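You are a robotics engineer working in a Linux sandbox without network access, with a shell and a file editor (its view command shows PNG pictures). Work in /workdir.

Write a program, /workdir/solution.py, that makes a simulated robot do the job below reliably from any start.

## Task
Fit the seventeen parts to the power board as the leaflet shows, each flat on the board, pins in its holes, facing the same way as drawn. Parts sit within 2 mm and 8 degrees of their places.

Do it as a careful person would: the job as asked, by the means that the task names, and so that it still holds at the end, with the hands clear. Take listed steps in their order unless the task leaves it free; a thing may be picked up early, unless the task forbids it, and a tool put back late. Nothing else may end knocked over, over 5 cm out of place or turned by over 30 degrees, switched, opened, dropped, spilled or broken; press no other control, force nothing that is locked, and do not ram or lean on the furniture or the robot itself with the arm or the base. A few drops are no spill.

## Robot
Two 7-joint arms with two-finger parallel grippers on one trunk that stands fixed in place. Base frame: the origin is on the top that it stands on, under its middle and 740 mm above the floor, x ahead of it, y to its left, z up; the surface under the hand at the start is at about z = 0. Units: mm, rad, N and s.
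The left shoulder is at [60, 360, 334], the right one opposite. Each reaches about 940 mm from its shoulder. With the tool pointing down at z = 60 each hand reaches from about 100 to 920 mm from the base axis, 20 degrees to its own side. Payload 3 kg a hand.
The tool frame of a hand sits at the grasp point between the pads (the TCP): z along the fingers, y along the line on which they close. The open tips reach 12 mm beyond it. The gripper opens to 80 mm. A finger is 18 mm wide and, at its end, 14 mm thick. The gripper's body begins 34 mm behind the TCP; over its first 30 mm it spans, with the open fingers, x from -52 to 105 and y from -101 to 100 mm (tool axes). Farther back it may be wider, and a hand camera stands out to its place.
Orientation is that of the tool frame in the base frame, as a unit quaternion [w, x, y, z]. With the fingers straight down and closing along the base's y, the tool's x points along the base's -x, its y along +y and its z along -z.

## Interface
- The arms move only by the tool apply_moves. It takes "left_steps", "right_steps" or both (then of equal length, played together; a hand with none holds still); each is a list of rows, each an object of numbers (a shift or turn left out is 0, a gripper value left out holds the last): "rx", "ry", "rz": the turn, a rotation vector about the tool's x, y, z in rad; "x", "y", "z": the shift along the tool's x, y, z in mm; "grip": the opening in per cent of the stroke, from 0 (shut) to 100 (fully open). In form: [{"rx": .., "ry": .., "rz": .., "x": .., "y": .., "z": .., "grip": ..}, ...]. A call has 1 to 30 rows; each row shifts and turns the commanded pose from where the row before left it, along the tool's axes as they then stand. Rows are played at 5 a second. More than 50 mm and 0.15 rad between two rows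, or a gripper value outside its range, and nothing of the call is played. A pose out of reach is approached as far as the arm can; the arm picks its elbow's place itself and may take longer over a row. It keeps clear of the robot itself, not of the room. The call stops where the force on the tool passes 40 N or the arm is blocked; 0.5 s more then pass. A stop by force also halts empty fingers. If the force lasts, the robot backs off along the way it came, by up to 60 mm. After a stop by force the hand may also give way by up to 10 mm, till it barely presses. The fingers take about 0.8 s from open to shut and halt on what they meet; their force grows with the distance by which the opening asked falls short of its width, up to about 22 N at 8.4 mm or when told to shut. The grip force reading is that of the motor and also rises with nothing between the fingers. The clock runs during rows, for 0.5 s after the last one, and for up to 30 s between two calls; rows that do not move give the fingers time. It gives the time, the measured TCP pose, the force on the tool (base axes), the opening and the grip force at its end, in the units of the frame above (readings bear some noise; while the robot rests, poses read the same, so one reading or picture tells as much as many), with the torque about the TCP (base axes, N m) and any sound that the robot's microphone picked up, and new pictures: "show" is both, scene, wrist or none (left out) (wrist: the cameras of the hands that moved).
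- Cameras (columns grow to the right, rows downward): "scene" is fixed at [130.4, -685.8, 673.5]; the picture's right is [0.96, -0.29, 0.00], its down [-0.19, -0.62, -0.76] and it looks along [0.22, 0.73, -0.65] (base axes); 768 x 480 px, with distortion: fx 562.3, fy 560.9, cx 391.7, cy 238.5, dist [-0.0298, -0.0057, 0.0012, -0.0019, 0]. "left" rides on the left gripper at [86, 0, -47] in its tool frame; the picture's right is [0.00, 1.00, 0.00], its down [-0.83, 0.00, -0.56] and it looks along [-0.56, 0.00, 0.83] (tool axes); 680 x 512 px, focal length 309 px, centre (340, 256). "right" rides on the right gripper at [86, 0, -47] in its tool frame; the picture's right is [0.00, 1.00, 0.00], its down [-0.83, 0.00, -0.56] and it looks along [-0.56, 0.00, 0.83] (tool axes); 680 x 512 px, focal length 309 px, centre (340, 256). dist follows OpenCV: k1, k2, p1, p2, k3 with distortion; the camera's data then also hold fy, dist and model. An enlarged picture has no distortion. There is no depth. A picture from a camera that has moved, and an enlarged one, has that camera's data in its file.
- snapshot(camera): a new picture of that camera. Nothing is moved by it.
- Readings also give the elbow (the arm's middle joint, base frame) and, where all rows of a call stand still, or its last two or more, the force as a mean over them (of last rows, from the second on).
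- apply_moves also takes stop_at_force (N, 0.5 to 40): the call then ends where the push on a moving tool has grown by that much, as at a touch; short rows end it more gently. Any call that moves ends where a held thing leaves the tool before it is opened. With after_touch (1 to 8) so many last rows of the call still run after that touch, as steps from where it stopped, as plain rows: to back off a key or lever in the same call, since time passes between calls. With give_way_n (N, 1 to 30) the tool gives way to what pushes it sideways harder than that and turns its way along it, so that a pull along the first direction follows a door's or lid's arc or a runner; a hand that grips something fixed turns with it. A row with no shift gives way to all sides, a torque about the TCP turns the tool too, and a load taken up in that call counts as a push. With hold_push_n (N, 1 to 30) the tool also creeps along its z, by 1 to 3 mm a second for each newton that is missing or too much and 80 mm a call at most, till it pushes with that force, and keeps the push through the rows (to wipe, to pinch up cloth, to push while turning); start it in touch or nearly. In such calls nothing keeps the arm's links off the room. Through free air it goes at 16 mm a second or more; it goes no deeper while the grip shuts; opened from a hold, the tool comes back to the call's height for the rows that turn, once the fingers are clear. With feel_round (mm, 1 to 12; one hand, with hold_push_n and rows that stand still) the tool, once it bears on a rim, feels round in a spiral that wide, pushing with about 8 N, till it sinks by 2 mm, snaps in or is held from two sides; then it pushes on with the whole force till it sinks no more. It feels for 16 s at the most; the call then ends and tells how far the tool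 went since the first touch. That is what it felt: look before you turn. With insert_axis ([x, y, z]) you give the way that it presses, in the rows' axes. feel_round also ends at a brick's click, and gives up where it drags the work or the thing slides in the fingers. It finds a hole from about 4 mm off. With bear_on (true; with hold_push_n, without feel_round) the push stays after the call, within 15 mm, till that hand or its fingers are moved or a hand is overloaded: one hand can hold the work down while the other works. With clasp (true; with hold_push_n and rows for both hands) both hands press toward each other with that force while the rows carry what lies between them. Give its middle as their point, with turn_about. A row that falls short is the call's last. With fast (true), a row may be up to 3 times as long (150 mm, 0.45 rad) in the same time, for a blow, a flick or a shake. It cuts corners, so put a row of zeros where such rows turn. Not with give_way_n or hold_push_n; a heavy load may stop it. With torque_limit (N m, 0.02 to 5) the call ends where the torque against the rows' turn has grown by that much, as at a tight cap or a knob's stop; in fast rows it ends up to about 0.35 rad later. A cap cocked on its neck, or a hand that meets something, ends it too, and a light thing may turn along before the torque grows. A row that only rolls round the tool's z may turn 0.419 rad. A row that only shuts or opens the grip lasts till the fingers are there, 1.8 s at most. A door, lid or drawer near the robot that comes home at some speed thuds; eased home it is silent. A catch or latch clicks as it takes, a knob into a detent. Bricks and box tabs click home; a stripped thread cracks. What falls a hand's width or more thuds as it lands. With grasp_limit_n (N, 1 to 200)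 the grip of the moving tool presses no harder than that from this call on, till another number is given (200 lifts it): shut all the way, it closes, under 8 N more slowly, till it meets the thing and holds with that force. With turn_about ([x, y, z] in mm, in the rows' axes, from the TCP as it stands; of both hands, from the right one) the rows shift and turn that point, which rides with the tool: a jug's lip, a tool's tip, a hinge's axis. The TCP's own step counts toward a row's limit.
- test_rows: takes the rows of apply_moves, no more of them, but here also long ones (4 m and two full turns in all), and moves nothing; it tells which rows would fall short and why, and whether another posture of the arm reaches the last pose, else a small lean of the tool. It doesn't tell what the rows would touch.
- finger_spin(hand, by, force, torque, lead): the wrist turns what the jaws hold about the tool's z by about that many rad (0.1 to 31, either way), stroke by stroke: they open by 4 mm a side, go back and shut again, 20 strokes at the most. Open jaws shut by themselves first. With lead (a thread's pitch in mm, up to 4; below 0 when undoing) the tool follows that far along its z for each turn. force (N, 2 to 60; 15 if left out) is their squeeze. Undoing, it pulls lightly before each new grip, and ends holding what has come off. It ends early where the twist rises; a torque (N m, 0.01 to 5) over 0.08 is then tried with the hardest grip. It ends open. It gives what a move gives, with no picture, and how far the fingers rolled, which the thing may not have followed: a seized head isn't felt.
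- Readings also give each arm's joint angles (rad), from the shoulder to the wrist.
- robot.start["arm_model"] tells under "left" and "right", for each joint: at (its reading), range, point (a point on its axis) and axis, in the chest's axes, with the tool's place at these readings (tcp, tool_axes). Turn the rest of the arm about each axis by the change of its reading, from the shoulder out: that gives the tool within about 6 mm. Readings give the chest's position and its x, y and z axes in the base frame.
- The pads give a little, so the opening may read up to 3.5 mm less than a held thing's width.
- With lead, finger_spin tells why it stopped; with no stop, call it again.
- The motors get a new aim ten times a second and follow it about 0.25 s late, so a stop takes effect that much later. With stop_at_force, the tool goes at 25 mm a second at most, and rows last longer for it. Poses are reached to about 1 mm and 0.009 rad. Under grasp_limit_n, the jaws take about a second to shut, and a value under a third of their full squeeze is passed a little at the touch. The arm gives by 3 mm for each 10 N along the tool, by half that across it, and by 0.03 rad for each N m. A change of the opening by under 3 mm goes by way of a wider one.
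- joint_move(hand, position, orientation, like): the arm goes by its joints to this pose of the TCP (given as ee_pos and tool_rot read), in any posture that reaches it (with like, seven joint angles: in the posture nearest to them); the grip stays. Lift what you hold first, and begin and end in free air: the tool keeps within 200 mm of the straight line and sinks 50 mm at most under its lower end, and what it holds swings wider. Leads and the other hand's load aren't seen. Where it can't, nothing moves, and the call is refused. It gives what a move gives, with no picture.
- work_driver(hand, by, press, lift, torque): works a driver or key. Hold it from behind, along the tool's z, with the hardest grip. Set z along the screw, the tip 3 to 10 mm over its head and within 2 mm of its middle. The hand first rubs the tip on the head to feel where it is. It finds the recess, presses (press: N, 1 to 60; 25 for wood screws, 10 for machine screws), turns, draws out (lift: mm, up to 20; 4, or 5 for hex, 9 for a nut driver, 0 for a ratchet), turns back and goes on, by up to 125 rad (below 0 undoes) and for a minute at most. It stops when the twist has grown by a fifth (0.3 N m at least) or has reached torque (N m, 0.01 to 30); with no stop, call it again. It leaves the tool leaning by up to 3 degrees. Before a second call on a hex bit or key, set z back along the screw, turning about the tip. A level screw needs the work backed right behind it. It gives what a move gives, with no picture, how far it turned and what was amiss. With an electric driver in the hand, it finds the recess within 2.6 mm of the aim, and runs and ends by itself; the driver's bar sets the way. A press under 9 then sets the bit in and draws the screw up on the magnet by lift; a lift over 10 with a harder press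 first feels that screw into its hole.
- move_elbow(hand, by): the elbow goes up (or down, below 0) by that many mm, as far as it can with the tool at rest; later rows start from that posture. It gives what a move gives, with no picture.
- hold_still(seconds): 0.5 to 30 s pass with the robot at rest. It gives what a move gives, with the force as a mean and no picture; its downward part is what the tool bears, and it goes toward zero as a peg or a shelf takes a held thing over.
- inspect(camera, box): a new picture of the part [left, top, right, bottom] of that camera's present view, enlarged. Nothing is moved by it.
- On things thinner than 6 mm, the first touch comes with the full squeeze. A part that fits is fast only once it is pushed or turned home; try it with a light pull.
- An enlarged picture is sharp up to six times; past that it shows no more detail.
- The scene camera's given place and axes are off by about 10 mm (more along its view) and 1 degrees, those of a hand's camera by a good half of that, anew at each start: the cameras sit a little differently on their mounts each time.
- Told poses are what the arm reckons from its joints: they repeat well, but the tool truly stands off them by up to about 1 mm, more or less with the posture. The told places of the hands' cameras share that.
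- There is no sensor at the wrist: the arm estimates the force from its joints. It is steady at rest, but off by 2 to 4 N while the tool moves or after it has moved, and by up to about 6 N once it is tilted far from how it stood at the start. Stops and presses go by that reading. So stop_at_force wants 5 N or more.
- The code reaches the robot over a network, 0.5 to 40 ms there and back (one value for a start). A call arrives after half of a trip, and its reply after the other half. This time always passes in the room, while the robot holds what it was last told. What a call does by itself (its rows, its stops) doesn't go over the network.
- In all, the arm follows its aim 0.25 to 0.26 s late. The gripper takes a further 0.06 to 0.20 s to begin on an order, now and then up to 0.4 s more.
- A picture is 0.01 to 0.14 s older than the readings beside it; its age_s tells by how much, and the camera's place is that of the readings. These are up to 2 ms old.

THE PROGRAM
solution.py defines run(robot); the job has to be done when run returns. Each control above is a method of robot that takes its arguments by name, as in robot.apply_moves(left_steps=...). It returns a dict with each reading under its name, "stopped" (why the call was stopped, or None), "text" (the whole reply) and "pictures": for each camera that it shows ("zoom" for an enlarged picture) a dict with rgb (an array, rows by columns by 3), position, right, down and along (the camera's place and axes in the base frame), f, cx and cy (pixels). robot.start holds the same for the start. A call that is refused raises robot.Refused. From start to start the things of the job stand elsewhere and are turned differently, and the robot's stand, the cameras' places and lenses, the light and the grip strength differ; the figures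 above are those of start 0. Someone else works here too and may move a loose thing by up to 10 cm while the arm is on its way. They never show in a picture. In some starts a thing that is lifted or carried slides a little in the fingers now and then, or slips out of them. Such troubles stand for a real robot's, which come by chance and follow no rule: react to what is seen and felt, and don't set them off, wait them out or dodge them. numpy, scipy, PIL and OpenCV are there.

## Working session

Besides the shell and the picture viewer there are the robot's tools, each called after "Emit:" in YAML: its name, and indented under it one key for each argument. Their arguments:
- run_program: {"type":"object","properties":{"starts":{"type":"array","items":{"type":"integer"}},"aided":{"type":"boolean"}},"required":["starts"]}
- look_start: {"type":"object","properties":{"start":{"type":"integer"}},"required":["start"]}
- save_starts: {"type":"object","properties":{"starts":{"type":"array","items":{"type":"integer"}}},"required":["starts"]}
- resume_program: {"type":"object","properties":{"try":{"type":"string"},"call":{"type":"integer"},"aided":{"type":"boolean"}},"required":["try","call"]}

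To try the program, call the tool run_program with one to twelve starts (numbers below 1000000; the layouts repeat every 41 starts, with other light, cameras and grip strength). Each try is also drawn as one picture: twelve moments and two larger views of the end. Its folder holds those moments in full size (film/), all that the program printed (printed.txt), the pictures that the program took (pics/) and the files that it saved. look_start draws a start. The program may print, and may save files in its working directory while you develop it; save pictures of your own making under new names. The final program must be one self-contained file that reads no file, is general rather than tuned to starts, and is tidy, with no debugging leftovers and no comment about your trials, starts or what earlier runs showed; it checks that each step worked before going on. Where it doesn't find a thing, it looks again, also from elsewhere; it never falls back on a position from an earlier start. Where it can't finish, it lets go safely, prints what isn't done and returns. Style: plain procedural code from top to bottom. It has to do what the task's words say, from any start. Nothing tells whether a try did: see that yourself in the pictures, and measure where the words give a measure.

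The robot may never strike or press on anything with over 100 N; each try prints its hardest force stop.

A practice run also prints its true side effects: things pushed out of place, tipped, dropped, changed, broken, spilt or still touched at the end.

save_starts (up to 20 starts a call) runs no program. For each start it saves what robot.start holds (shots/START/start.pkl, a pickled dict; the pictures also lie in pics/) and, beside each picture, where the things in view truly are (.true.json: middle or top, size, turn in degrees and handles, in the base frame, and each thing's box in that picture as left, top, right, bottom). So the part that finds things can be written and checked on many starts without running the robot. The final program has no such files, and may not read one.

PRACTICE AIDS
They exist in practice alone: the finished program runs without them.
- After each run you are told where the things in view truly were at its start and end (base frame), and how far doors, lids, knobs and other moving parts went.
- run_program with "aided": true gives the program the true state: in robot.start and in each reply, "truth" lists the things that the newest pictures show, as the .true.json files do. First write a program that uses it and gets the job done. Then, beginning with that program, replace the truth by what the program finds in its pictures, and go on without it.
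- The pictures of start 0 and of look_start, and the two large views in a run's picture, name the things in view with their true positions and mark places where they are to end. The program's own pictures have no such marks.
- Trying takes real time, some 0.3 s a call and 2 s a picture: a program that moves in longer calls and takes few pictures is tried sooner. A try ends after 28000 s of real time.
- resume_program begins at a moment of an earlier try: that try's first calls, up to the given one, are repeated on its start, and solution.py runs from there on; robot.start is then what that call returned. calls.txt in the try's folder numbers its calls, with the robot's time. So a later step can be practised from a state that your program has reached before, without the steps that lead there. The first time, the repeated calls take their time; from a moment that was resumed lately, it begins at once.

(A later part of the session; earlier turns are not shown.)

```bash
cd /workdir; cat src/60_plan.py
```

```text
# ---------------------------------------------------------------- planning a move of a part

def faces(axis, xs, ys, zs):
    """A pair of faces for the fingers, across that axis of a box: their pose (y closes) and their half sizes."""
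    pose, half, _ = box(xs, ys, zs)
    turn = [spin(2, np.pi / 2), np.eye(4), spin(0, np.pi / 2)][axis]
    return pose @ turn, np.abs(half @ turn[:3, :3])


def outer_faces(kind, axis):
    width, depth, height = SIZES[kind]
    depth = 5 if kind in ROUND_KINDS and axis == 0 else depth
    return faces(axis, (-width / 2, width / 2), (-depth / 2, depth / 2), (-PIN_LENGTH * (axis == 2), height))


GRIPS = {kind: [outer_faces(kind, axis) for axis in ((0,) if kind in ROUND_KINDS else (0, 1))] for kind in PINS}
GRIPS["choke"] = [faces(0, (-11.5, 11.5), (-6, 6), (10, 19)), faces(1, (-9, 9), (-6.5, 6.5), (8, 24))]
GRIPS["transformer"] = [faces(0, (-17.3, 17.3), (-6, 6), (7, 31)), faces(1, (-10, 10), (-12.7, 12.7), (10, 27))]
GRIPS["heat sink"][1:] = [faces(1, (8 * side, 17.5 * side), (-6.9, 6.9), (0, 37.8)) for side in (1, -1)]
FACE_POINTS = grid(np.linspace(-0.85, 0.85, 7), [0], np.linspace(-0.85, 0.85, 7))
PAD_CORNERS = grid((-PAD_HALF_WIDTH, PAD_HALF_WIDTH), [0], [PAD_TIP])
STEADY_KINDS = ("buzzer", "choke", "transformer")
MOVE_COST = 7.0
HOVER = 36.0
SET_DOWN_TILTS = (-34 * DEGREE, 48 * DEGREE)


def moves_left(up):
    """How many moves a part may still need if its own z axis points up by that much: standing, lying or on its head."""
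    return 1 if up > 0.75 else 2 if up > -0.75 else 3


def board_targets(hand, place):
    """The seats at a place on the board: two for a part that looks the same after a half turn."""
    board = SimpleNamespace(kind="board", pose=cell.boards[hand].pose, holes=holes_for(open_places()))
    return [SimpleNamespace(plate=board, seat=seat_of(hand, place) @ turn, cost=0.0)
            for turn in spin(2, [0.0] if place[0] in POLAR_KINDS else [0, np.pi])]


def way_out(pose):
    """The most upward direction in which the fingers slide off what is between them."""
    return unit(np.eye(3)[2] - pose[2, 1] * pose[:3, 1])


def raised(pose, height):
    return frame(way_out(pose) * height) @ pose


def crowding(poses, opening, width, boxes):
    """A cost for how near the hand comes to the boxes in each pose; infinite where it would touch."""
    riders = hand_boxes(opening, width)
    fingers, body = box_gaps(poses, riders[:6], boxes, 4.0), box_gaps(poses, riders[6:], boxes, 9.0)
    costs = 0.06 * ((4 - fingers) ** 2).sum(1) + 0.025 * ((9 - body) ** 2).sum(1)
    return np.where((fingers.min(1) > 0.3) & (body.min(1) > 1.5), costs, np.inf)


def tries_at(part):
    return sum(length(pose[:3, 3] - middle_of(part)) < 30 for pose in cell.tried)


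def setback_costs(poses):
    """A cost for tool poses like those that have already been tried for the present place."""
    costs = np.zeros(len(poses))
    for distance, angle in (apart(poses, tried) for tried in cell.tried):
        costs += 3 * np.exp(-(angle / 0.4) ** 2 - (distance / 30) ** 2)
    return costs


def onward_costs(kind, stands, place, boxes):
    """What it costs to take a part that stands in each of these poses from above, in a grasp that suits its place."""
    taking, placing = [], []
    for turn, hand in itertools.product(range(4), HANDS):
        grasp = frame((0, 0, SIZES[kind][2] + 3), (0, 0, turn * np.pi / 2)) @ FINGERS_DOWN
        width = SIZES[kind][1 - turn % 2]
        goals = np.array([*stands, *([target.seat for target in board_targets(hand, place)] if place else [])]) @ grasp
        costs = crowding(goals, width + 5, width, boxes) + 0.5 * postures(hand, goals, boxes, PARKED)[1]
        taking.append(costs[:len(stands)])
        placing.append([costs[len(stands):].min(initial=10)])
    return np.min(np.add(taking, placing), 0) - np.min(placing)


def foam_targets(part, place, boxes):
    """The free seats in which the part's pins fit holes of the foam, each with the cost of going on from there."""
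    pins, targets = cell.models[part.kind].tips * (1, 1, 0), []
    for pad in cell.fixtures[1:3]:
        for one, two in itertools.permutations(pad.holes, 2):
            if abs(length(two - one) - length(pins[1] - pins[0])) < 1.1:
                yaw = np.arctan2(*(two - one)[1::-1]) - np.arctan2(*(pins[1] - pins[0])[1::-1])
                pose = frame((one + two) / 2, (0, 0, yaw)) @ frame(-(pins[0] + pins[1]) / 2)
                misfit = length(apply(pose, pins)[:, None] - pad.holes).min(1).max()
                free = box_gaps((pad.pose @ pose @ frame((0, 0, 6)))[None], BOUNDS[part.kind], boxes).min() > 4
                if misfit < 0.55 and free:
                    targets.append(SimpleNamespace(plate=pad, seat=pad.pose @ pose, cost=MOVE_COST + 10 * misfit ** 2))
    onward = onward_costs(part.kind, [target.seat for target in targets], place, boxes) if targets else []
    for target, cost in zip(targets, onward):
        target.cost += max(cost - 0.8, 0)
    return [target for target in targets if target.cost < np.inf]


def pad_under(part):
    """The pad on which a part was found and has not been moved since."""
    tips = apply(part.pose, cell.models[part.kind].tips)
    return next((pad for pad in cell.fixtures[1:3] if not part.laid and is_over(pad, tips, 2).any()), None)


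def is_stuck(part):
    """Whether the part was found with its pins sunk in the foam, which may hold them fast."""
    tips, pad = apply(part.pose, cell.models[part.kind].tips), pad_under(part)
    return pad and part.pose[2, 2] > 0.75 and np.any((tips[:, 2] < FOAM_TOP - 1.5) & (tips[:, 2] > 6) & is_over(pad, tips, 2))


def pried(part, pose, width):
    """The tool canted over the tip of a finger that holds the pad down, as far as there is room, and the lift that gives."""
    pad, best = pad_under(part), (pose, 0.0)
    lever, boxes = width / 2 + 14, obstacles(part, pad)
    angles = np.linspace(0.1, min(np.arcsin(12.5 / lever), 31 * DEGREE), 10)
    for side in (1, -1):
        edge = pose @ frame((0, side * lever, PAD_TIP))
        pressed = frame((0, 0, np.clip(FOAM_TOP - 1.5 - edge[2, 3], -6, 0))) @ edge
        goals = pressed @ spin(0, side * angles) @ inverse(edge) @ pose
        count = (box_gaps(goals, hand_boxes(width)[6:], boxes).min(1) > 0).sum()
        if count and is_over(pad, edge[:3, 3], -2):
            lift = lever * np.sin(angles[count - 1]) - 3 * (not is_over(pad, edge[:3, 3], -14))
            best = max(best, (goals[count - 1], lift), key=lambda choice: choice[1])
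    return best


def ways_to_hold(part, cants):
    """The ways to turn the tool to a pair of the part's faces; some are skewed, since the fingers square a narrow part."""
    kind, level = part.kind, levelled(part.kind, part.pose)
    grips = [(*grip, 0.0) for grip in GRIPS[kind]] + [(*outer_faces(kind, 2), 3.0)]
    squared = [part.pose] + [level] * bool(apart(level, part.pose)[1] > 0.1)
    if kind in ROUND_KINDS:
        rolls = spin(2, np.arctan2(-part.pose[2, 0], part.pose[2, 1]) + np.radians(np.arange(0, 180, 20)))
        grips[:1] = [(roll @ grips[0][0], *grips[0][1:]) for roll in rolls]
    if kind not in ROUND_KINDS or abs(level[2, 2]) < 0.5:
        # In a gap beside the board or a pad, the fingers only have room along its edge.
        edge = level[:2, np.abs(level[2, :3]).argmin()]
        skews = [(np.arctan2(*plate.pose[1::-1, 0]) - np.arctan2(*edge[::-1]) + np.pi / 4) % (np.pi / 2) - np.pi / 4
                 for plate in cell.fixtures[:3] if gap_to(middle_of(part), [plate]) < 25]
        skews += [-0.5, -0.25, 0.25, 0.5] + [np.mean(skews or 0)] * (len(skews) > 1)
        squared += list(nudged(kind, level, np.outer(skews, np.eye(6)[5])))
    turns = (spin(2, [0, np.pi])[:, None] @ spin(1, np.radians(np.arange(0, 360, 3.75)))).reshape(-1, 4, 4)
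    body = apply(part.pose, np.vstack([cell.models[kind].body, cell.models[kind].tips]))
    ways = []
    for (face, half, cost), held, cant in itertools.product(grips, squared, cants):
        held = nudged(kind, held, np.r_[0, 0, 0, cant * unit(np.cross((held @ face)[:3, 1], (0, 0, 1)))])
        skew, picks = apart(held, part.pose)[1], held @ face @ turns
        across = (body - picks[0, :3, 3]) @ picks[0, :3, 1]
        slope = abs(picks[0, 2, 1])
        fine = skew < 0.01 and slope < 0.3 and abs(level[2, 2]) < 0.5
        usable = (picks[:, 2, 2] < -0.42) & (slope < 0.6) & (np.arange(len(turns)) % (1 if fine else 3) == 0)
        ways += [SimpleNamespace(held=held, grasp=face @ turn, width=2 * half[1], span=2 * np.abs(across).max(),
                                 patch=(FACE_POINTS * half) @ turn[:3, :3], area=4 * half[0] * half[2], holds=None,
                                 cost=cost + (25 if half[1] > 10 else 7) * skew + 2 * slope + 1.5 * (1 + pick[2, 2]))
                 for turn, pick in zip(turns[usable], picks[usable])]
    return ways


def holds_of(part, way, boxes):
    """The grasps, slid over the faces, that hold well and stay clear: their poses, costs and offsets from the middle."""
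    if way.holds is None:
        pick = way.held @ way.grasp
        shifts, out = grid(np.arange(-12, 12.1, 2), [0], np.arange(-28, 7, 2)), way_out(pick)
        tips = apply(pick, PAD_CORNERS)[:, 2].min() - abs(pick[2, 1]) * (way.span / 2 + 17) + shifts @ pick[2, :3]
        rises = np.maximum(ground_at(middle_of(part))[0] + 1.5 - tips, 0) / out[2]
        shifts = (shifts + np.outer(rises, out @ pick[:3, :3]))[rises < 2]
        patch, grasps = way.patch - shifts[:, None], way.grasp @ frame(shifts)
        along = np.minimum(PAD_TIP - patch[..., 2], patch[..., 2] - PAD_BACK)
        touch = np.clip(np.minimum(PAD_HALF_WIDTH - np.abs(patch[..., 0]), along) / 2.5, 0, 1) + 1e-6
        area = touch.mean(1) * way.area
        levers = apply(way.grasp, touch @ way.patch / touch.sum(1)[:, None]) - MIDDLES[part.kind]
        costs = np.where(area > min(14, 0.2 * way.area), 30 / area + 0.03 * length(levers), np.inf)
        if is_stuck(part):
            low = frame((0, 0, FOAM_TOP + PAD_TIP + 2 - pick[2, 3])) @ pick
            costs += 0.7 * np.abs(tips[rises < 2] - FOAM_TOP) + 1.2 * max(11 - pried(part, low, way.width)[1], 0)
            costs += 0.4 * min(np.ptp(cell.models[part.kind].tips @ way.grasp[:3, 1]), 8)
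        for height in (40, 0, 18):
            usable = np.isfinite(costs)
            own = crowding(frame(out * height) @ way.held @ grasps[usable], way.span + 4.5, way.width, boxes)
            costs[usable] += np.where(np.isfinite(own) & (height > 0), 0, own)
        way.holds = [values[np.isfinite(costs)] for values in (grasps, costs, levers)]
    return way.holds


def leaned(kind, grasps, leans):
    """The tool poses, in a seat's axes, that put the pins in while the part still leans about the closing line."""
    tips = frame((0, 0, -PIN_LENGTH))
    turns = tips @ frame(turn=grasps[..., :3, 1] * np.asarray(leans)[..., None]) @ inverse(tips)
    turns[..., 2, 3] -= apply(turns, cell.models[kind].body)[..., 2].min(-1)
    return turns @ grasps


def leans_for(kind, grasp):
    """The leans with which a part that is held so may go into holes, so that the tool tilts less, and their costs."""
    tilt = np.arctan2(grasp[2, 0], -grasp[2, 2])
    leans = -np.sign(tilt) * np.radians(np.arange(0, 16, 3) if abs(tilt) > 24 * DEGREE else [0])
    gapes = np.abs(np.sin(leans)) * (grasp[1::-1, 1] ** 2 @ SIZES[kind][:2]) / 2
    costs = 2.5 * np.abs(tilt + leans) + 3 * abs(grasp[2, 1]) + 0.8 * gapes + 0.6 * gapes ** 2
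    usable = (gapes < 1.55) & (np.abs(tilt + leans - 8 * DEGREE) < 55 * DEGREE) & (abs(grasp[2, 1]) < 0.3)
    return leans[usable], costs[usable]


def end_in_holes(hand, part, way, boxes, targets):
    """The best plan that ends with the part's pins in the holes of one of the targets."""
    (grasps, costs, levers), (leans, lean_costs) = holds_of(part, way, boxes), leans_for(part.kind, way.grasp)
    if not len(grasps) or not targets:
        return None
    local = leaned(part.kind, way.grasp, leans) @ inverse(way.grasp) @ grasps[:, None]
    goals = np.array([target.seat for target in targets])[:, None, None] @ local
    joints, efforts = postures(hand, goals[:, costs.argmin(), len(leans) // 2], boxes, way.joints)
    efforts = 0.5 * efforts + setback_costs(goals[:, costs.argmin(), 0]) + [target.cost for target in targets]
    efforts += apart(goals[:, 0, 0], way.held)[0] / 400
    costs = (2 * costs + 0.12 * length(levers[:, :2]))[:, None] + lean_costs
    costs = efforts[:, None, None] + costs + 0.2 * np.maximum(4 - apply(local, PAD_CORNERS)[..., 2].min(-1), 0)
    best = SimpleNamespace(way=way, cost=np.inf)
    for batch in np.split(np.argsort(costs, None)[:np.isfinite(costs).sum()], [20, 100, 300, 700, 1500])[:-1]:
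        at = np.unravel_index(batch, costs.shape)
        if len(batch) and costs[at][0] + 0.8 < best.cost:
            totals = costs[at] + crowding(goals[at], way.width + 4, way.width, boxes)
            target, grasp, lean = np.array(at)[:, totals.argmin()]
            if totals.min() < best.cost:
                best = SimpleNamespace(way=way, cost=totals.min(), grasp=grasps[grasp], target=targets[target],
                                       lean=leans[lean], release=goals[target, grasp, lean], joints=joints[target])
    return best if best.cost < np.inf else None


def rests_for(part, grasp):
    """The ways to lay a part that is held so on the foam: which side is up, how the tool tilts, and the cost."""
    kind, rests = part.kind, []
    tilt = np.arctan2(*-grasp[np.abs(grasp[:3, 1]).argmin() if abs(grasp[2, 1]) > 0.5 else 2, [0, 2]])
    for tilt in (np.arange(4) * np.pi / 2 - tilt + np.pi) % (2 * np.pi) - np.pi:
        ahead, across, down = (grasp @ spin(1, -tilt))[:3, :3].T
        base, breadth, height = np.abs([ahead, across, down]) ** 2 @ SIZES[kind]
        standing = down[2] < -0.5
        lean = abs(tilt - np.clip(tilt, *SET_DOWN_TILTS)) / (0.25 if standing else np.arctan2(base, height))
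        cost = MOVE_COST * moves_left(-down[2]) + 6 * lean ** 2 + (3 if standing else 0.3 * height / min(base, breadth))
        cost += MOVE_COST * part.laid * (moves_left(-down[2]) >= moves_left(part.pose[2, 2]))
        if lean < 0.7 and (kind in STEADY_KINDS or not standing):
            rests.append(SimpleNamespace(up=-down, tilt=np.clip(tilt, *SET_DOWN_TILTS), cost=cost))
    return rests


def release_poses(kind, grasps, tilt):
    """The tool poses that lay a part down at the origin, and how far it then still has to sink."""
    poses = np.tile(FINGERS_DOWN @ spin(1, tilt), (len(grasps), 1, 1))
    parts = poses @ inverse(grasps)
    bottoms = apply(parts, np.vstack([cell.models[kind].body, cell.models[kind].tips]))[..., 2].min(1)
    lowest = np.minimum(bottoms, apply(poses[0], PAD_CORNERS)[:, 2].min() - 1.0)
    poses[:, :3, 3] = -np.c_[apply(parts, MIDDLES[kind])[:, :2], lowest]
    return poses, bottoms - lowest


def end_on_foam(hand, part, way, boxes, rest):
    """The best plan that ends with the part resting so on the foam; its spot is chosen later."""
    grasps, costs, _ = holds_of(part, way, boxes)
    if not len(grasps):
        return None
    releases, sinks = release_poses(part.kind, grasps, rest.tilt)
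    costs = costs + np.where(sinks < (15 if cell.load[hand] else 4), 0.25 * sinks + 0.08 * sinks ** 2, np.inf)
    plan = SimpleNamespace(way=way, cost=rest.cost + costs.min(), grasp=grasps[costs.argmin()], target=None, rest=rest,
                           release=releases[costs.argmin()])
    return plan if plan.cost < np.inf else None


def find_spot(hand, part, plan, boxes):
    """Puts the plan's release on the foam where the part can well be picked up again; tells whether there is room."""
    lying, width = plan.release @ inverse(plan.grasp), plan.way.width
    onward = lying[:3, 2 if abs(lying[2, 2]) < 0.5 else 1]
    again = frame((0, 0, 17), (0, 0, np.arctan2(onward[1], onward[0]))) @ FINGERS_DOWN
    again, flatter = again @ spin(1, np.radians((45, 57)) * (lying[2, 2] < 0.5))
    choices = grid(range(-60, 61, 20), range(-60, 61, 20), [0], [0], [0], np.radians(range(0, 360, 30)))
    spots = np.concatenate([pad.pose @ frame(choices[:, :3], choices[:, 3:]) for pad in cell.fixtures[1:3]])
    room = point_gaps(spots[:, :3, 3] + (0, 0, 8), [own for own in boxes if own[0][2, 3] > 15]).min(1)
    room -= length(SIZES[part.kind]) / 2
    shift, turn = apart(spots @ plan.release, plan.way.held @ plan.grasp)
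    costs = shift / 300 + 0.3 * turn + np.maximum(45 - room, 0) / 12 + setback_costs(spots @ plan.release)
    costs += np.maximum(400 - length(spots[:, :2, 3] - (60, 360 * SIDE[hand])), 0) / 100
    for batch in np.split(np.argsort(costs + 100 * (room < 12))[:(room >= 12).sum()], [150, 400]):
        totals = costs[batch] + sum(crowding(spots[batch] @ pose, plan.way.span + 12, width, boxes)
                                    for pose in (plan.release, again))
        totals += 0.5 * np.minimum(crowding(spots[batch] @ flatter, width + 6, width, boxes), 4)
        chosen = np.argsort(totals)[:min(np.isfinite(totals).sum(), 40)]
        if len(chosen):
            joints, efforts = postures(hand, spots[batch[chosen]] @ plan.release, boxes, plan.way.joints)
            efforts += np.min([postures(taker, spots[batch[chosen]] @ again, boxes, PARKED)[1] for taker in HANDS], 0)
            best = np.argmin(totals[chosen] + efforts)
            if np.isfinite(efforts[best]):
                plan.release, plan.joints = spots[batch[chosen[best]]] @ plan.release, joints[best]
                return True
    return False


def in_reach(hand, plan, boxes):
    """Whether the arm can come down from above to the plan's end, and to its grasp if that is still to be taken."""
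    stops = [(plan.release, plan.joints)] + [(plan.way.held @ plan.grasp, plan.way.joints)] * (not cell.load[hand])
    return all(postures(hand, np.array([pose, raised(pose, HOVER)]), boxes, joints)[1].max() < 32 for pose, joints in stops)


def best_plan(hand, part, place, ways, boxes):
    """The best of the ways with its end: at the place if there is one and that works, else on the foam."""
    ends, plans = [], []
    on_foam = functools.cache(lambda: foam_targets(part, place, boxes))
    for way in ways:
        least = way.cost + leans_for(part.kind, way.grasp)[1].min(initial=np.inf)
        # A standing buzzer's turn shows only by its pins, and the camera sees those only from low down.
        if least < np.inf and (part.kind != "buzzer" or way.held[2, 2] < 0.75 or way.grasp[2, 0] < -0.33):
            ends += [(least, way, "board")] * bool(place) + [(least + MOVE_COST, way, "holes")]
        ends += [(way.cost + rest.cost, way, rest) for rest in rests_for(part, way.grasp)]
    for least, way, end in sorted(ends, key=lambda end: end[0]) + [(np.inf, None, None)]:
        while plans and plans[0].cost < least + 2.0:
            best = plans.pop(0)
            if (best.target or find_spot(hand, part, best, boxes)) and in_reach(hand, best, boxes):
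                return best
        if end in ("board", "holes"):
            plan = end_in_holes(hand, part, way, boxes, board_targets(hand, place) if end == "board" else on_foam())
        else:
            plan = end and end_on_foam(hand, part, way, boxes, end)
        if plan:
            plan.cost += way.cost
            plans = sorted(plans + [plan], key=lambda plan: plan.cost)
    return None


def plan_move(hand, part, place):
    """The best next move of a loose part with that hand; the hand is canted sideways only if nothing else works."""
    boxes = obstacles(part)
    for cants in ([0.0], [-0.14, 0.14], [-0.28, 0.28]):
        ways = ways_to_hold(part, cants)
        picks = np.array([frame((0, 0, 8)) @ way.held @ way.grasp for way in ways])
        joints, efforts = postures(hand, picks, boxes)
        for way, own, cost in zip(ways, joints, 0.5 * efforts + setback_costs(picks)):
            way.joints, way.cost = own, way.cost + cost
        plan = best_plan(hand, part, place, [way for way in ways if way.cost < np.inf], boxes)
        if plan:
            return plan
    return None


def plan_end(hand, place):
    """The best end for the move of the part that the hand holds, as it really sits in the fingers."""
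    part = cell.load[hand]
    grasp, width = inverse(part.in_hand), width_of(hand) + 0.5
    way = SimpleNamespace(held=part.pose, grasp=grasp, width=width, span=width, cost=0.0, joints=joints_of(hand),
                          holds=(grasp[None], np.zeros(1), np.zeros((1, 3))))
    return best_plan(hand, part, place, [way], [(pose, half, margin - 0.6) for pose, half, margin in obstacles(part)])
```

```bash
cd /workdir; cat src/70_handle.py src/80_run.py; cat dev/dbg.py
```

```text
# ---------------------------------------------------------------- handling the parts

def touch_down(hand, goal, step=5.0):
    """Moves the tool slowly to the goal, stopping at a touch; tells how far short of it the tool ends."""
    slide(hand, goal, step, stop_at_force=7)
    return apart(tool(hand), goal)[0]


def hover(hand, goal, part, before):
    """Takes the tool through free air to a pose near the part's work."""
    joints, effort = postures(hand, goal[None], obstacles(part), before)
    return bool(np.isfinite(effort[0])) and go(hand, joints[0])


def widest_opening(pose, span, boxes):
    """How far the fingers may open round a part there while they keep about as far off other things as off it."""
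    def gaps(margin):
        return box_gaps(np.array([pose, raised(pose, 12)]), finger_boxes(span + 2 * margin), boxes).min(0)

    roomy = [margin for margin in (3, 4, 5.5, 7) if np.all(gaps(margin) > np.minimum(gaps(2.2) - 0.3, 0.6 * margin))]
    return span + 2 * max(roomy, default=2.2)


def glance(hand, part, pose):
    """A fine view of a part near the fingers, taken from where the hand is."""
    point = apply(pose, MIDDLES[part.kind])
    return prepare(take_picture(hand, point, 85), all_but(part), point, 40, 0.3, True)


def holes_seen(hand, pad):
    """How many holes of the pad show as they would if it lay flat, about where it is known to be."""
    return fit_holes(take_picture(hand), pad, (5, 5, 0.1, 1e-4, 1e-4, 0.05))[1] if pad else 0


def lift_out(hand, pad, holes):
    """Lifts the gripped part and tells whether it came free; where the pad comes up too, sets it down and pries."""
    start, part = cell.aim[hand], cell.load[hand]
    for prying in (True,) if is_stuck(part) else (False, True):
        if prying:
            slide(hand, pried(part, start, width_of(hand))[0], 0.35)
        slide(hand, frame((0, 0, 12)) @ cell.aim[hand], 6)
        slide(hand, frame((0, 0, 40)) @ start, 14)
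        if holes < 5 or width_of(hand) < 4 or holes_seen(hand, pad) > holes / 3:
            return True
        touch_down(hand, start)
    return False


def held_view(hand):
    """A fine view of the held part, in the tool's axes."""
    view = glance(hand, cell.load[hand], tool(hand) @ cell.load[hand].in_hand)
    view.tool = np.eye(4)
    return view


def find_skew(hand, turn):
    """Finds how much is left of the turn by which the held part lay askew between the fingers."""
    part, views = cell.load[hand], [held_view(hand)]
    shifts = grid(range(-4, 5, 2), [0], range(-4, 5, 2), np.linspace(0, 1, 6))
    seeds = nudged(part.kind, part.in_hand, np.c_[shifts[:, :3], shifts[:, 3:] * turn])
    part.in_hand = search(part.kind, seeds, views, np.array([1, 0.3, 1, 0.02, 0.02, 0.02]), False)[0]


def pick_up(hand, part, plan):
    """Grips the part as planned and lifts it; tells whether the hand holds it."""
    way, pick, pad = plan.way, plan.way.held @ plan.grasp, pad_under(part)
    opening = widest_opening(pick, way.span, obstacles(part))
    set_grip(hand, opening)
    if not hover(hand, raised(pick, HOVER), part, way.joints):
        return False
    view = glance(hand, part, part.pose)
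    seen = polish(part.kind, part.pose, [view], (0.3, 0.3, 0.1, 0.003, 0.003, 0.01), (4, 3, 2, 1.5, 1))
    shift = apply(seen, MIDDLES[part.kind]) - middle_of(part)
    shown = spots_of(view, apply(inverse(camera_of(view)) @ seen, cell.models[part.kind].body).T[None])[1].mean()
    if quality_of(part.kind, seen, [view]) < (0.2 - 0.05 * tries_at(part)) * shown or length(shift) > 3.5:
        return False
    pick, holes = frame(shift) @ pick, holes_seen(hand, pad)
    slide(hand, raised(pick, 22), 8)
    if touch_down(hand, pick) < 3 or touch_down(hand, pick) < min(3 + 2 * tries_at(part), 7):
        if cell.reading["stopped"]:
            slide(hand, raised(tool(hand), 1.2))
        part.in_hand, planned = inverse(tool(hand)) @ pick @ inverse(plan.grasp), inverse(plan.grasp)
        set_grip(hand, 0)
        # A finger that is meant to bear on the pins' tips may pass between them.
        excess, skew = width_of(hand) + 0.8 - way.width, turn_of(part.pose @ inverse(way.held)) @ pick[:3, :3]
        part.in_hand[1, 3] = planned[1, 3] + planned[1, 2] * min(excess, 0) / 2
        if -3 - PIN_LENGTH * abs(planned[1, 2]) < excess < max(way.span - way.width + 1, 3):
            cell.load[hand], part.views = part, []
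            if lift_out(hand, pad, holes):
                if excess > 0.6 and length(skew) > 0.1:
                    find_skew(hand, skew)
                return still_holds(hand)
            cell.load[hand] = None
        set_grip(hand, max(opening, width_of(hand) + 5))
    slide(hand, raised(pick, 45), 12)
    look_again(middle_of(part))
    return False


def still_holds(hand):
    """Tells whether the part is still between the fingers; if it is not, looks for it."""
    part = cell.load[hand]
    if part is None or width_of(hand) > 4 and not cell.reading["stopped"]:
        return part is not None
    set_grip(hand, 0)
    if width_of(hand) > 4:
        return True
    cell.load[hand], part.pose = None, frame((*tool(hand)[:2, 3], 0))
    look_again(middle_of(part))
    return False


def held_pose(kind, before, view, down):
    """A part's pose in the fingers as the view shows it, and whether it has slid or turned there."""
    shifts = grid(np.arange(-8, 8.1, 0.5), [0], np.arange(-8, 8.1, 0.5), [0], [0], [0])
    kept = polish(kind, before, [view], (0.25, 0.3, 0.25, 0.002, 0.008, 0.002), (4, 3, 2, 1.5, 1))
    shifted = nudged(kind, before, shifts)
    merits = np.divide(*agreement(kind, shifted, [view], 2))
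    downward = unit(shifts[:, :3]) @ unit(down + (0, 0, 1)) > 0.8
    sagged = shifted[np.where(downward, merits - 0.008 * length(shifts), -1).argmax()]
    slid = shifted[(merits - 0.025 * length(shifts)).argmax()]
    turns = grid(range(-8, 9, 2), [0], range(-8, 17, 2), [0], np.radians(range(-30, 31, 6)), [0])
    turned = search(kind, nudged(kind, before, turns), [view], np.array([1.5, 0.5, 1.5, 0, 0.1, 0]), False)[0]
    poses = np.array([kept] + [polish(kind, pose, [view], (shift, 0.3, shift, turn / 4, turn, turn / 4))
                               for pose, shift, turn in ((sagged, 0.4, 0.008), (slid, 0.4, 0.008), (turned, 2.0, 0.1))])
    # In the hand's shadow the paints may be far off, so the edges alone have to speak for a change as well.
    outlined = SimpleNamespace(**vars(view) | {"evidence": 0 * view.evidence})
    qualities, edges = (np.divide(*agreement(kind, poses, [own], 3)) for own in (view, outlined))
    doubts = (0, 0.03, 0.03, 0.15) + np.minimum(0.03 * mismatch(kind, poses, kept)[0], (0, 0.07, 0.15, 0.15))
    index = np.argmax((qualities - qualities[0] - doubts) * (qualities > 0.22) * (edges > edges[0] + (0, 0, 0.03, 0.03)))
    return poses[index], index > 0


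def measure_hold(hand):
    """Finds from a picture how the part sits in the fingers; tells whether it has slid or turned there."""
    part = cell.load[hand]
    kind, view = part.kind, held_view(hand)
    part.in_hand, moved = held_pose(kind, part.in_hand, view, -tool(hand)[2, :3])
    part.views = [view] + part.views * (not moved)
    if kind == "buzzer":
        part.in_hand = best_of(kind, part.in_hand @ spin(2, np.radians(np.arange(-90, 90, 3))), part.views)
    elif kind == "can capacitor":
        part.in_hand = rolled_can(part.in_hand, part.views[:3], 25)[0]
    return moved


def let_go(hand):
    """Opens the fingers as far as there is room, and lifts them off the part."""
    part, pose = cell.load[hand], tool(hand)
    set_grip(hand, widest_opening(pose, width_of(hand) + 1, obstacles(part)))
    cell.load[hand], part.pose, part.laid = None, pose @ part.in_hand, part.laid + 1
    slide(hand, raised(pose, HOVER), 9)


def set_down(hand, plan):
    """Lays the held part on the foam as planned; tells whether it did."""
    part = cell.load[hand]
    cell.tried.append(plan.release)
    if not hover(hand, raised(plan.release, HOVER), part, plan.joints):
        return False
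    slide(hand, raised(plan.release, 22), 8)
    touch_down(hand, plan.release)
    let_go(hand)
    part.pose = lowered(part.kind, levelled(part.kind, part.pose)[None])[0]
    return True


def feel_for_holes(hand):
    """Rubs the held part's pins round on what they stand on; tells whether they were felt to sink by their length."""
    before = tool(hand)
    cell.reading = cell.robot.apply_moves(**{hand + "_steps": [{"z": 0.0}] * 4}, hold_push_n=8, feel_round=3,
                                          insert_axis=(-before[2, :3]).tolist())
    cell.aim[hand] = tool(hand)
    return "sank" in str(cell.reading["stopped"]) and abs((before - tool(hand))[2, 3] - PIN_LENGTH) < 1.5


def pins_are_in(hand, seat, depth, play):
    """Whether the tips of the held part's pins are at least that deep, and within the play of the seat's holes."""
    part = cell.load[hand]
    tips = cell.models[part.kind].tips
    found = apply(inverse(seat) @ tool(hand) @ part.in_hand, tips)
    return width_of(hand) > 4 and found[:, 2].max() < -depth and length((found - tips).mean(0)[:2]) < play


def insert(hand, plan):
    """Lines the held part up over its holes and lowers its pins into them; gives the seat if they went in."""
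    def goal_for(seat):
        return seat @ leaned(part.kind, inverse(part.in_hand), plan.lean)

    part, plate, seat = cell.load[hand], plan.target.plate, plan.target.seat
    play = 3.5 if plate.kind == "board" else 18
    cell.tried.append(plan.release)
    if not hover(hand, raised(plan.release, HOVER), part, plan.joints):
        return None
    seat = fit_holes(take_picture(hand), plate, (1, 1, 1, 1e-4, 1e-4, 1e-4))[0] @ inverse(plate.pose) @ seat
    for twist in np.radians((0, 0, 10, -10, 20, -20) if part.kind == "buzzer" else (0, 0)):
        if not still_holds(hand):
            break
        measure_hold(hand)
        goal = goal_for(seat @ spin(2, twist))
        if box_gaps(goal[None], hand_boxes(width_of(hand) + 3), obstacles(part)).min() < -0.5:
            break
        depth = -apply(inverse(seat) @ goal @ part.in_hand, cell.models[part.kind].tips)[:, 2].max() / 2
        if touch_down(hand, frame((0, 0, 7)) @ goal) < 4:
            lag = np.clip((goal - tool(hand))[:2, 3], -1, 1)
            touch_down(hand, frame((*lag, -1.2)) @ goal, 1)
            felt = not pins_are_in(hand, seat, depth, play) and feel_for_holes(hand)
            if felt or pins_are_in(hand, seat, depth, play):
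                # The tool also gets this low where the part has given way in the fingers.
                if not measure_hold(hand) and felt and plate.kind == "board":
                    part.in_hand = inverse(tool(hand)) @ goal_for(seat) @ part.in_hand
                if pins_are_in(hand, seat, depth / 2, play):
                    dragged = (tool(hand) @ part.in_hand - seat)[:2, 3] * (plate.kind == "pad")
                    return frame((*dragged, 0)) @ seat
        slide(hand, frame((0, 0, 24)) @ tool(hand), 6)
    return None


def press_home(hand, plan, seat):
    """Presses a part whose pins are in its holes flat on the board; one that leans is first let sink upright."""
    part = cell.load[hand]
    if plan.lean:
        set_grip(hand, width_of(hand) + 4.5)
        slide(hand, frame((*(seat @ inverse(part.in_hand) - tool(hand))[:2, 3], 0)) @ tool(hand))
        part.in_hand = inverse(tool(hand)) @ seat
        set_grip(hand, 0)
    slide(hand, frame((0, 0, -3.5)) @ tool(hand), 1, stop_at_force=16)
    slide(hand, tool(hand))


def is_seated(kind, seat, views):
    """Whether the views show a part of that kind flat in its seat and facing the right way."""
    pose = polish(kind, seat, views, (0.5, 0.5, 0.1 * len(views), 0.02, 0.02, 0.02))
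    distance, angle = mismatch(kind, pose, seat)
    quality, turned = (quality_of(kind, pose @ spin(2, turn), views) for turn in (0, np.pi))
    return distance < 2 and angle < 6 * DEGREE and quality > max(turned - 0.04, 0.15 if kind == "heat sink" else 0.3)


def stand_in_holes(hand, plan, place):
    """Stands the held part in the planned holes of the board or the foam; tells whether it was let go there."""
    part, seat, on_board = cell.load[hand], insert(hand, plan), plan.target.plate.kind == "board"
    if seat is None:
        find_pads_near(hand, plan.target.seat[:3, 3])
        return False
    if on_board:
        press_home(hand, plan, seat)
    let_go(hand)
    part.checked = is_seated(part.kind, seat, [glance(hand, part, seat)]) and apart(seat, plan.target.seat)[0] < 5
    part.pose = seat if part.checked else plan.target.seat
    if on_board and part.checked:
        part.place = place
    elif on_board:
        examine(hand, part)
    return True


def deliver(hand, place):
    """Takes the held part to its place or to the foam; where neither works, lowers it onto what is below it."""
    for attempt in range(6):
        measure_hold(hand)
        plan = plan_end(hand, place if attempt < 2 else None)
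        if plan is None:
            break
        if (stand_in_holes(hand, plan, place) if plan.target else set_down(hand, plan)) or not still_holds(hand):
            return
    touch_down(hand, frame((0, 0, -tool(hand)[2, 3])) @ tool(hand))
    let_go(hand)


def move_part(part, place):
    """Takes a part one move nearer to sitting at its place, or to the foam; tells whether there was a way to."""
    plans = {}
    for hand in hands_for(middle_of(part)):
        plans[hand] = plan_move(hand, part, place)
        if plans[hand] and plans[hand].cost < MOVE_COST * (moves_left(part.pose[2, 2]) - 0.3):
            break
    hand = min(plans, key=lambda hand: plans[hand].cost if plans[hand] else np.inf)
    if not part.checked:
        if not examine(hand, part) or part.place:
            return True
        plans[hand] = plan_move(hand, part, place)
    plan, part.checked = plans[hand], False
    if plan and pick_up(hand, part, plan):
        deliver(hand, place)
    elif plan:
        cell.tried.append(plan.way.held @ plan.grasp)
    return plan is not None


# ---------------------------------------------------------------- the job

def fill(place):
    """Works on the parts of the place's kind until one of them sits there; tells whether that happened."""
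    surveys, cell.tried = 0, []
    for _ in range(12):
        if place not in open_places():
            break
        loose = [part for part in cell.parts if not part.place]
        own = sorted((part for part in loose if part.kind == place[0]),
                     key=lambda part: moves_left(part.pose[2, 2]) + 0.3 * tries_at(part) - part.pose[2, 3] / 50)
        if not own:
            surveys += 1
            if surveys > 2:
                break
            survey()
        elif not any(move_part(part, place) for part in own):
            near = sorted(loose, key=lambda part: length(middle_of(part) - middle_of(own[0])))[1:4]
            any(move_part(part, None) for part in near if length(middle_of(part) - middle_of(own[0])) < 60)
    return place not in open_places()


def clear_arm_feet():
    """Takes the parts beside the arms' feet to the foam, since a filled board may bar the way to them."""
    for part in list(cell.parts):
        if any(part is known for known in cell.parts) and length(np.abs(middle_of(part)[:2]) - (60, 360)) < 145:
            move_part(part, None)


def check_board(side):
    """Looks at that half of the board from three sides, and closely at any part that doesn't seem to sit right."""
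    point, pictures = apply(cell.fixtures[0].pose, (58 * side, 0, 12)), []
    hand = hands_for(point)[0]
    for _ in range(3):
        picture = look(hand, point, 170, 230, fresh_view(point, pictures, 58 * DEGREE, 45 * DEGREE))
        pictures += [picture] * (picture is not None)
    for part in [part for part in cell.parts if part.place and part.place[1] * side > 0]:
        views = [prepare(picture, all_but(part), middle_of(part), 40, lenient=True) for picture in pictures]
        if not views or not is_seated(part.kind, seat_of(hand, part.place), views):
            part.checked = False
            examine(hand, part)


def complete(places, sides):
    """Fills those of the places that are open, until a look at these sides of the board shows them all filled."""
    for _ in range(3):
        for place in places:
            fill(place)
        for side in sides:
            check_board(side)
        if not set(places) & set(open_places()):
            break


def run(robot):
    vars(cell).update(robot=robot, reading=robot.start, wall=610, fixtures=[], parts=[], refuted=[], tried=[], tints={}, boards={},
                      barred={hand: [] for hand in HANDS}, load=dict.fromkeys(HANDS), mounts=dict.fromkeys(HANDS, CAMERA_MOUNT),
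                      models={kind: build_model(kind) for kind in SOLIDS}, random=np.random.default_rng(0))
    cell.aim = {hand: tool(hand) for hand in HANDS}
    if set_up():
        survey()
        clear_arm_feet()
        for step in STEPS[:-1]:
            complete(PLACES[:PLACES.index(step[-1]) + 1], [np.sign(step[0][1])])
        complete(PLACES, [-1, 1])
    for hand in HANDS:
        park(hand)
    left = [f"{kind} at ({x}, {y})" for kind, x, y in open_places()]
    print("Not fitted: " + ", ".join(left) if left else "All seventeen parts are fitted.")

# ---- development layer
import pickle, time, os
np.set_printoptions(suppress=True, precision=1, linewidth=170)
cv2.setNumThreads(1)
class _Stop(BaseException): pass
_MOUNT={};_LIMIT=[1500];_LOG=[];_TAG=['x'];_TRUTH=[[]]
def dbg(*a):
    with open('dbg.txt','a') as f: print(f"[{cell.reading['clock']:.0f}|{time.process_time():.0f}|{len(_LOG)}]",*a,file=f)
_take=take_picture
def take_picture(hand,point=None,span=0.0):
    p=_take(hand,point,span);n=len(_LOG);p.number=n
    cv2.imwrite(f'v{n:03d}.png',p.rgb[:,:,::-1],[cv2.IMWRITE_PNG_COMPRESSION,1])
    _LOG.append(dict(tag=_TAG[0],hand=hand,cam=dict(f=p.focal,cx=p.centre[0]+.5,cy=p.centre[1]+.5),file=f'v{n:03d}.png',tool=p.tool,width=p.opening,point=point,span=span,truth=_TRUTH[0],clock=cell.reading['clock'],load=cell.load[hand] and (cell.load[hand].kind,cell.load[hand].in_hand.copy()),fixtures=[t.pose.copy() for t in cell.fixtures],
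        parts=[SimpleNamespace(kind=t.kind,pose=t.pose.copy(),doubt=t.doubt) for t in cell.parts if t is not cell.load[hand]]))
    _save()
    return p
def _save():
    pickle.dump(_LOG,open('log.pkl','wb'))
    pickle.dump({k:getattr(cell,k) for k in('mounts','tints','boards','fixtures','wall','unknown')},open('cell.pkl','wb'))
class _Spy:
    def __init__(s,r): s.r=r;s.Refused=r.Refused;s.start=r.start;s.n=0
    def __getattr__(s,name):
        def f(**k):
            s.n+=1
            if cell.reading['clock']>_LIMIT[0]: raise _Stop()
            try: r=getattr(s.r,name)(**k)
            except s.Refused as e:
                dbg('REFUSED',s.n,name,str(e)[:60],k.get('hand'),'hand' in k and np.round(joints_of(k['hand']),2).tolist(),np.round(k.get('like',0),2).tolist(),np.round(k.get('position',0)).tolist());raise
            if name in('inspect','snapshot'):
                h=k['camera'];d=length(np.subtract(r.get(h+'_ee_pos',cell.reading[h+'_ee_pos']),cell.reading[h+'_ee_pos']));P=list(r['pictures'].values())[0]
                d2=apply(inverse(tool(h)),np.array(P['position'],float));d2=length(d2-_MOUNT.setdefault(h,d2))
                if max(d,d2)>.3: dbg('CREEP',round(d,1),round(d2,1),P.get('age_s'))
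            if r.get('truth'): _TRUTH[0]=r['truth']
            if r.get('stopped') and 'stop_at_force' not in k: dbg('STOPPED',s.n,name,str(r['stopped'])[:200])
            return r
        return f
_settle=settle
def settle(hand,goal):
    ok=_settle(hand,goal)
    if not ok and not cell.reading['stopped']: dbg('SHORT',cell.robot.n,hand,np.round(apart(tool(hand),goal),2).tolist(),goal[:3,3],np.round(joints_of(hand),2).tolist(),[l[:200] for l in cell.reading['text'].split('\n') if not l.startswith(('left','right','chest','clock','stops so'))])
    return ok
def pdesc(p):
    if p is None: return 'None'
    k=p.way.held@p.grasp;t=np.degrees(np.arctan2(p.grasp[2,0],-p.grasp[2,2]))
    return f"{p.target.plate.kind.upper() if p.target else 'lay%d'%moves_left(p.rest.up[2])} c{p.cost:.1f} w{p.way.width:.0f}/{p.way.span:.0f} t{np.degrees(np.arcsin(k[2,0])):.0f},{np.degrees(np.arcsin(k[2,1])):.0f}"+(f">{t+np.degrees(p.lean):.0f} l{np.degrees(p.lean):.0f}" if p.target else f">{np.degrees(p.rest.tilt):.0f}")
#--
def _d(t,pose=None):
    pose=t.pose if pose is None else pose
    return f"{t.kind[:6]}{apply(pose,MIDDLES[t.kind]).round().astype(int).tolist()}t{np.degrees(np.arccos(np.clip(pose[2,2],-1,1))):.0f}y{np.degrees(np.arctan2(pose[1,0],pose[0,0])):.0f}"
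def _delta(kind,a,b): return np.r_[apply(a,MIDDLES[kind])-apply(b,MIDDLES[kind]),np.degrees(turn_of(a@inverse(b)))].round(1).tolist()
def _wrap(name,after,before=None):
    f=globals()[name]
    def g(*a,**k):
        old=_TAG[0];_TAG[0]=name;pre=before(*a) if before else None
        r=f(*a,**k);_TAG[0]=old
        m=after(r,pre,*a)
        if m is not None: dbg(name,m)
        return r
    globals()[name]=g
_FIT=[None];_Q=[]
_wrap('fit_part',lambda r,p,*a:_FIT.__setitem__(0,r))
_wrap('quality_of',lambda r,p,*a:_Q.append(round(float(r),2)))
_wrap('survey',lambda r,p:f"{len(cell.parts)} missing {[k for k in PINS if missing(k)]} weak {[(_d(t),round(float(t.quality),2)) for t in cell.parts if t.quality<.3]}")
_wrap('look_again',lambda r,p,pt,*a:f"{pt.round()} {len(cell.parts)} new {[_d(t) for t in cell.parts if not any(t is o for o in p)]}",lambda *a:list(cell.parts))
_wrap('examine',lambda r,p,h,t:f"{r} {h[0]} {_d(t)} q{_FIT[0].quality:.2f} l{_FIT[0].lead:.0f} moved {np.round(mismatch(t.kind,t.pose,p)*np.array([1,57.3])).tolist()} {_err(t.kind,t.pose)}",lambda h,t:t.pose.copy())
_wrap('pick_up',lambda r,p,h,t,pl:f"{r} #{p} {pdesc(pl)} q{_Q} w{width_of(h)}",lambda *a:(_Q.clear(),cell.robot.n)[1])
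_NAME={'heat sink':'heat sink','transformer':'transformer','striped relay':'relay','terminal block':'terminal block','can capacitor':'can capacitor','ring choke':'choke','film capacitor':'film capacitor','round buzzer':'buzzer','wide white socket':'white socket','small red socket':'red socket'}
def _err(kind,pose):
    c=apply(pose,[0,0,(SIZES[kind][2]-4.5)/2]);T=[t for t in _TRUTH[0] if _NAME.get(t['name'])==kind and 'centre' in t]
    if not T: return ''
    t=min(T,key=lambda t:length(c-t['centre']));per=360 if kind in POLAR_KINDS else 180
    return f"ERR{(c-t['centre']).round(1).tolist()}t{np.degrees(np.arccos(np.clip(pose[2,2],-1,1)))-t.get('tilt',0):.0f}y{(np.degrees(np.arctan2(pose[1,0],pose[0,0]))-t.get('yaw',0)+per/2)%per-per/2:.0f}"
_wrap('measure_hold',lambda r,p,h:f"{_Q} {_delta(cell.load[h].kind,cell.load[h].in_hand,p)} {_err(cell.load[h].kind,tool(h)@cell.load[h].in_hand)}",lambda h:(_Q.clear(),cell.load[h].in_hand.copy())[1])
_wrap('fit_holes',lambda r,p,pic,pl,sl:f"{r[1]} {(r[0]-pl.pose)[:3,3]}" if sl[0]==1 else None)
_wrap('plan_end',lambda r,p,h,pl:pdesc(r))
_wrap('touch_down',lambda r,p,h,g,*a:f"{(tool(h)-g)[:3,3]} F{cell.reading[h+'_contact_force']} {'stop' if 'the force' in str(cell.reading['stopped']) else cell.reading['stopped'] or ''}" if cell.reading['stopped'] or a==(1,) else None)
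_wrap('feel_for_holes',lambda r,p,h:f"{(tool(h)-p)[:3,3]} F{cell.reading[h+'_contact_force']} {str(cell.reading['stopped'] or '')[30:70]}",lambda h:tool(h))
_wrap('press_home',lambda r,p,h,pl,s:f"{(tool(h)-p)[:3,3]} F{cell.reading[h+'_contact_force']} w{width_of(h)}",lambda h,*a:tool(h))
_wrap('set_down',lambda r,p,h,pl:f"{r} {_d(p)}",lambda h,pl:cell.load[h])
_wrap('pried',lambda r,p,t,T,w:f'lift {r[1]:.1f} a{np.degrees(apart(T,r[0])[1]):.0f}' if _TAG[0]=='lift_out' else None)
_wrap('find_pad',lambda r,p,h,pad:f"{h[0]} {pad.pose[1,3]:.0f} {_delta('pad',pad.pose,p)}" if apart(pad.pose,p)[0]>4 else 'LOST' if apart(pad.pose,p)[0]==0 else None,lambda h,pad:pad.pose.copy())
_wrap('holes_seen',lambda r,p,h,pad:pad and r)
_wrap('lift_out',lambda r,p,*a:None if r else 'FAILED')
_wrap('check_board',lambda r,p,s:f'{17-len(open_places())}')
_wrap('insert',lambda r,p,h,pl:'FAILED' if r is None else None)
_wrap('low_way',lambda r,p,h,e:'NONE' if r is None else None)
def _state(part,place):
    d={k:v for k,v in vars(cell).items() if k not in('robot','models','ground','reading')}
    for t in cell.parts: t.views=[]
    pickle.dump((d,cell.reading|{'pictures':{}}),open(f'state{cell.robot.n}.pkl','wb'));dbg('-- move',cell.robot.n,_d(part))
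_wrap('move_part',lambda r,p,t,pl:None if r else 'NO PLAN',_state)
_wrap('is_seated',lambda r,p,k,s,v:f"{r} {_Q} {_err(k,s)}",lambda *a:_Q.clear())
_wrap('fill',lambda r,p,pl:f"==== {r} {pl}" if p else None,lambda pl:pl in open_places())
_wrap('find_skew',lambda r,p,h,t:f"{np.degrees(t).round()} {_delta(cell.load[h].kind,cell.load[h].in_hand,p)}",lambda h,t:cell.load[h].in_hand.copy())
_wrap('find_way',lambda r,p,h,e:None if r is not None else f"NONE {h} {np.round(joints_of(h),2).tolist()} {np.round(e,2).tolist()} {tool(h)[:3,3]} {links(h,e)[6,:3,3]}")
_run=run
def run(robot):
    try: _run(_Spy(robot))
    except _Stop: print('limit')
    print(round(cell.reading['clock']),round(time.process_time()),len(_LOG))

def _resume(robot,run,n):
    d,r=pickle.load(open(f'/workdir/runs/{run}/state{n}.pkl','rb'));vars(cell).update(d)
    cell.robot=robot;robot.n=n;cell.reading=robot.start;cell.models={k:build_model(k) for k in SOLIDS};map_ground()
def _near(*p): return min(cell.parts,key=lambda t:length(middle_of(t)[:2]-p))
```

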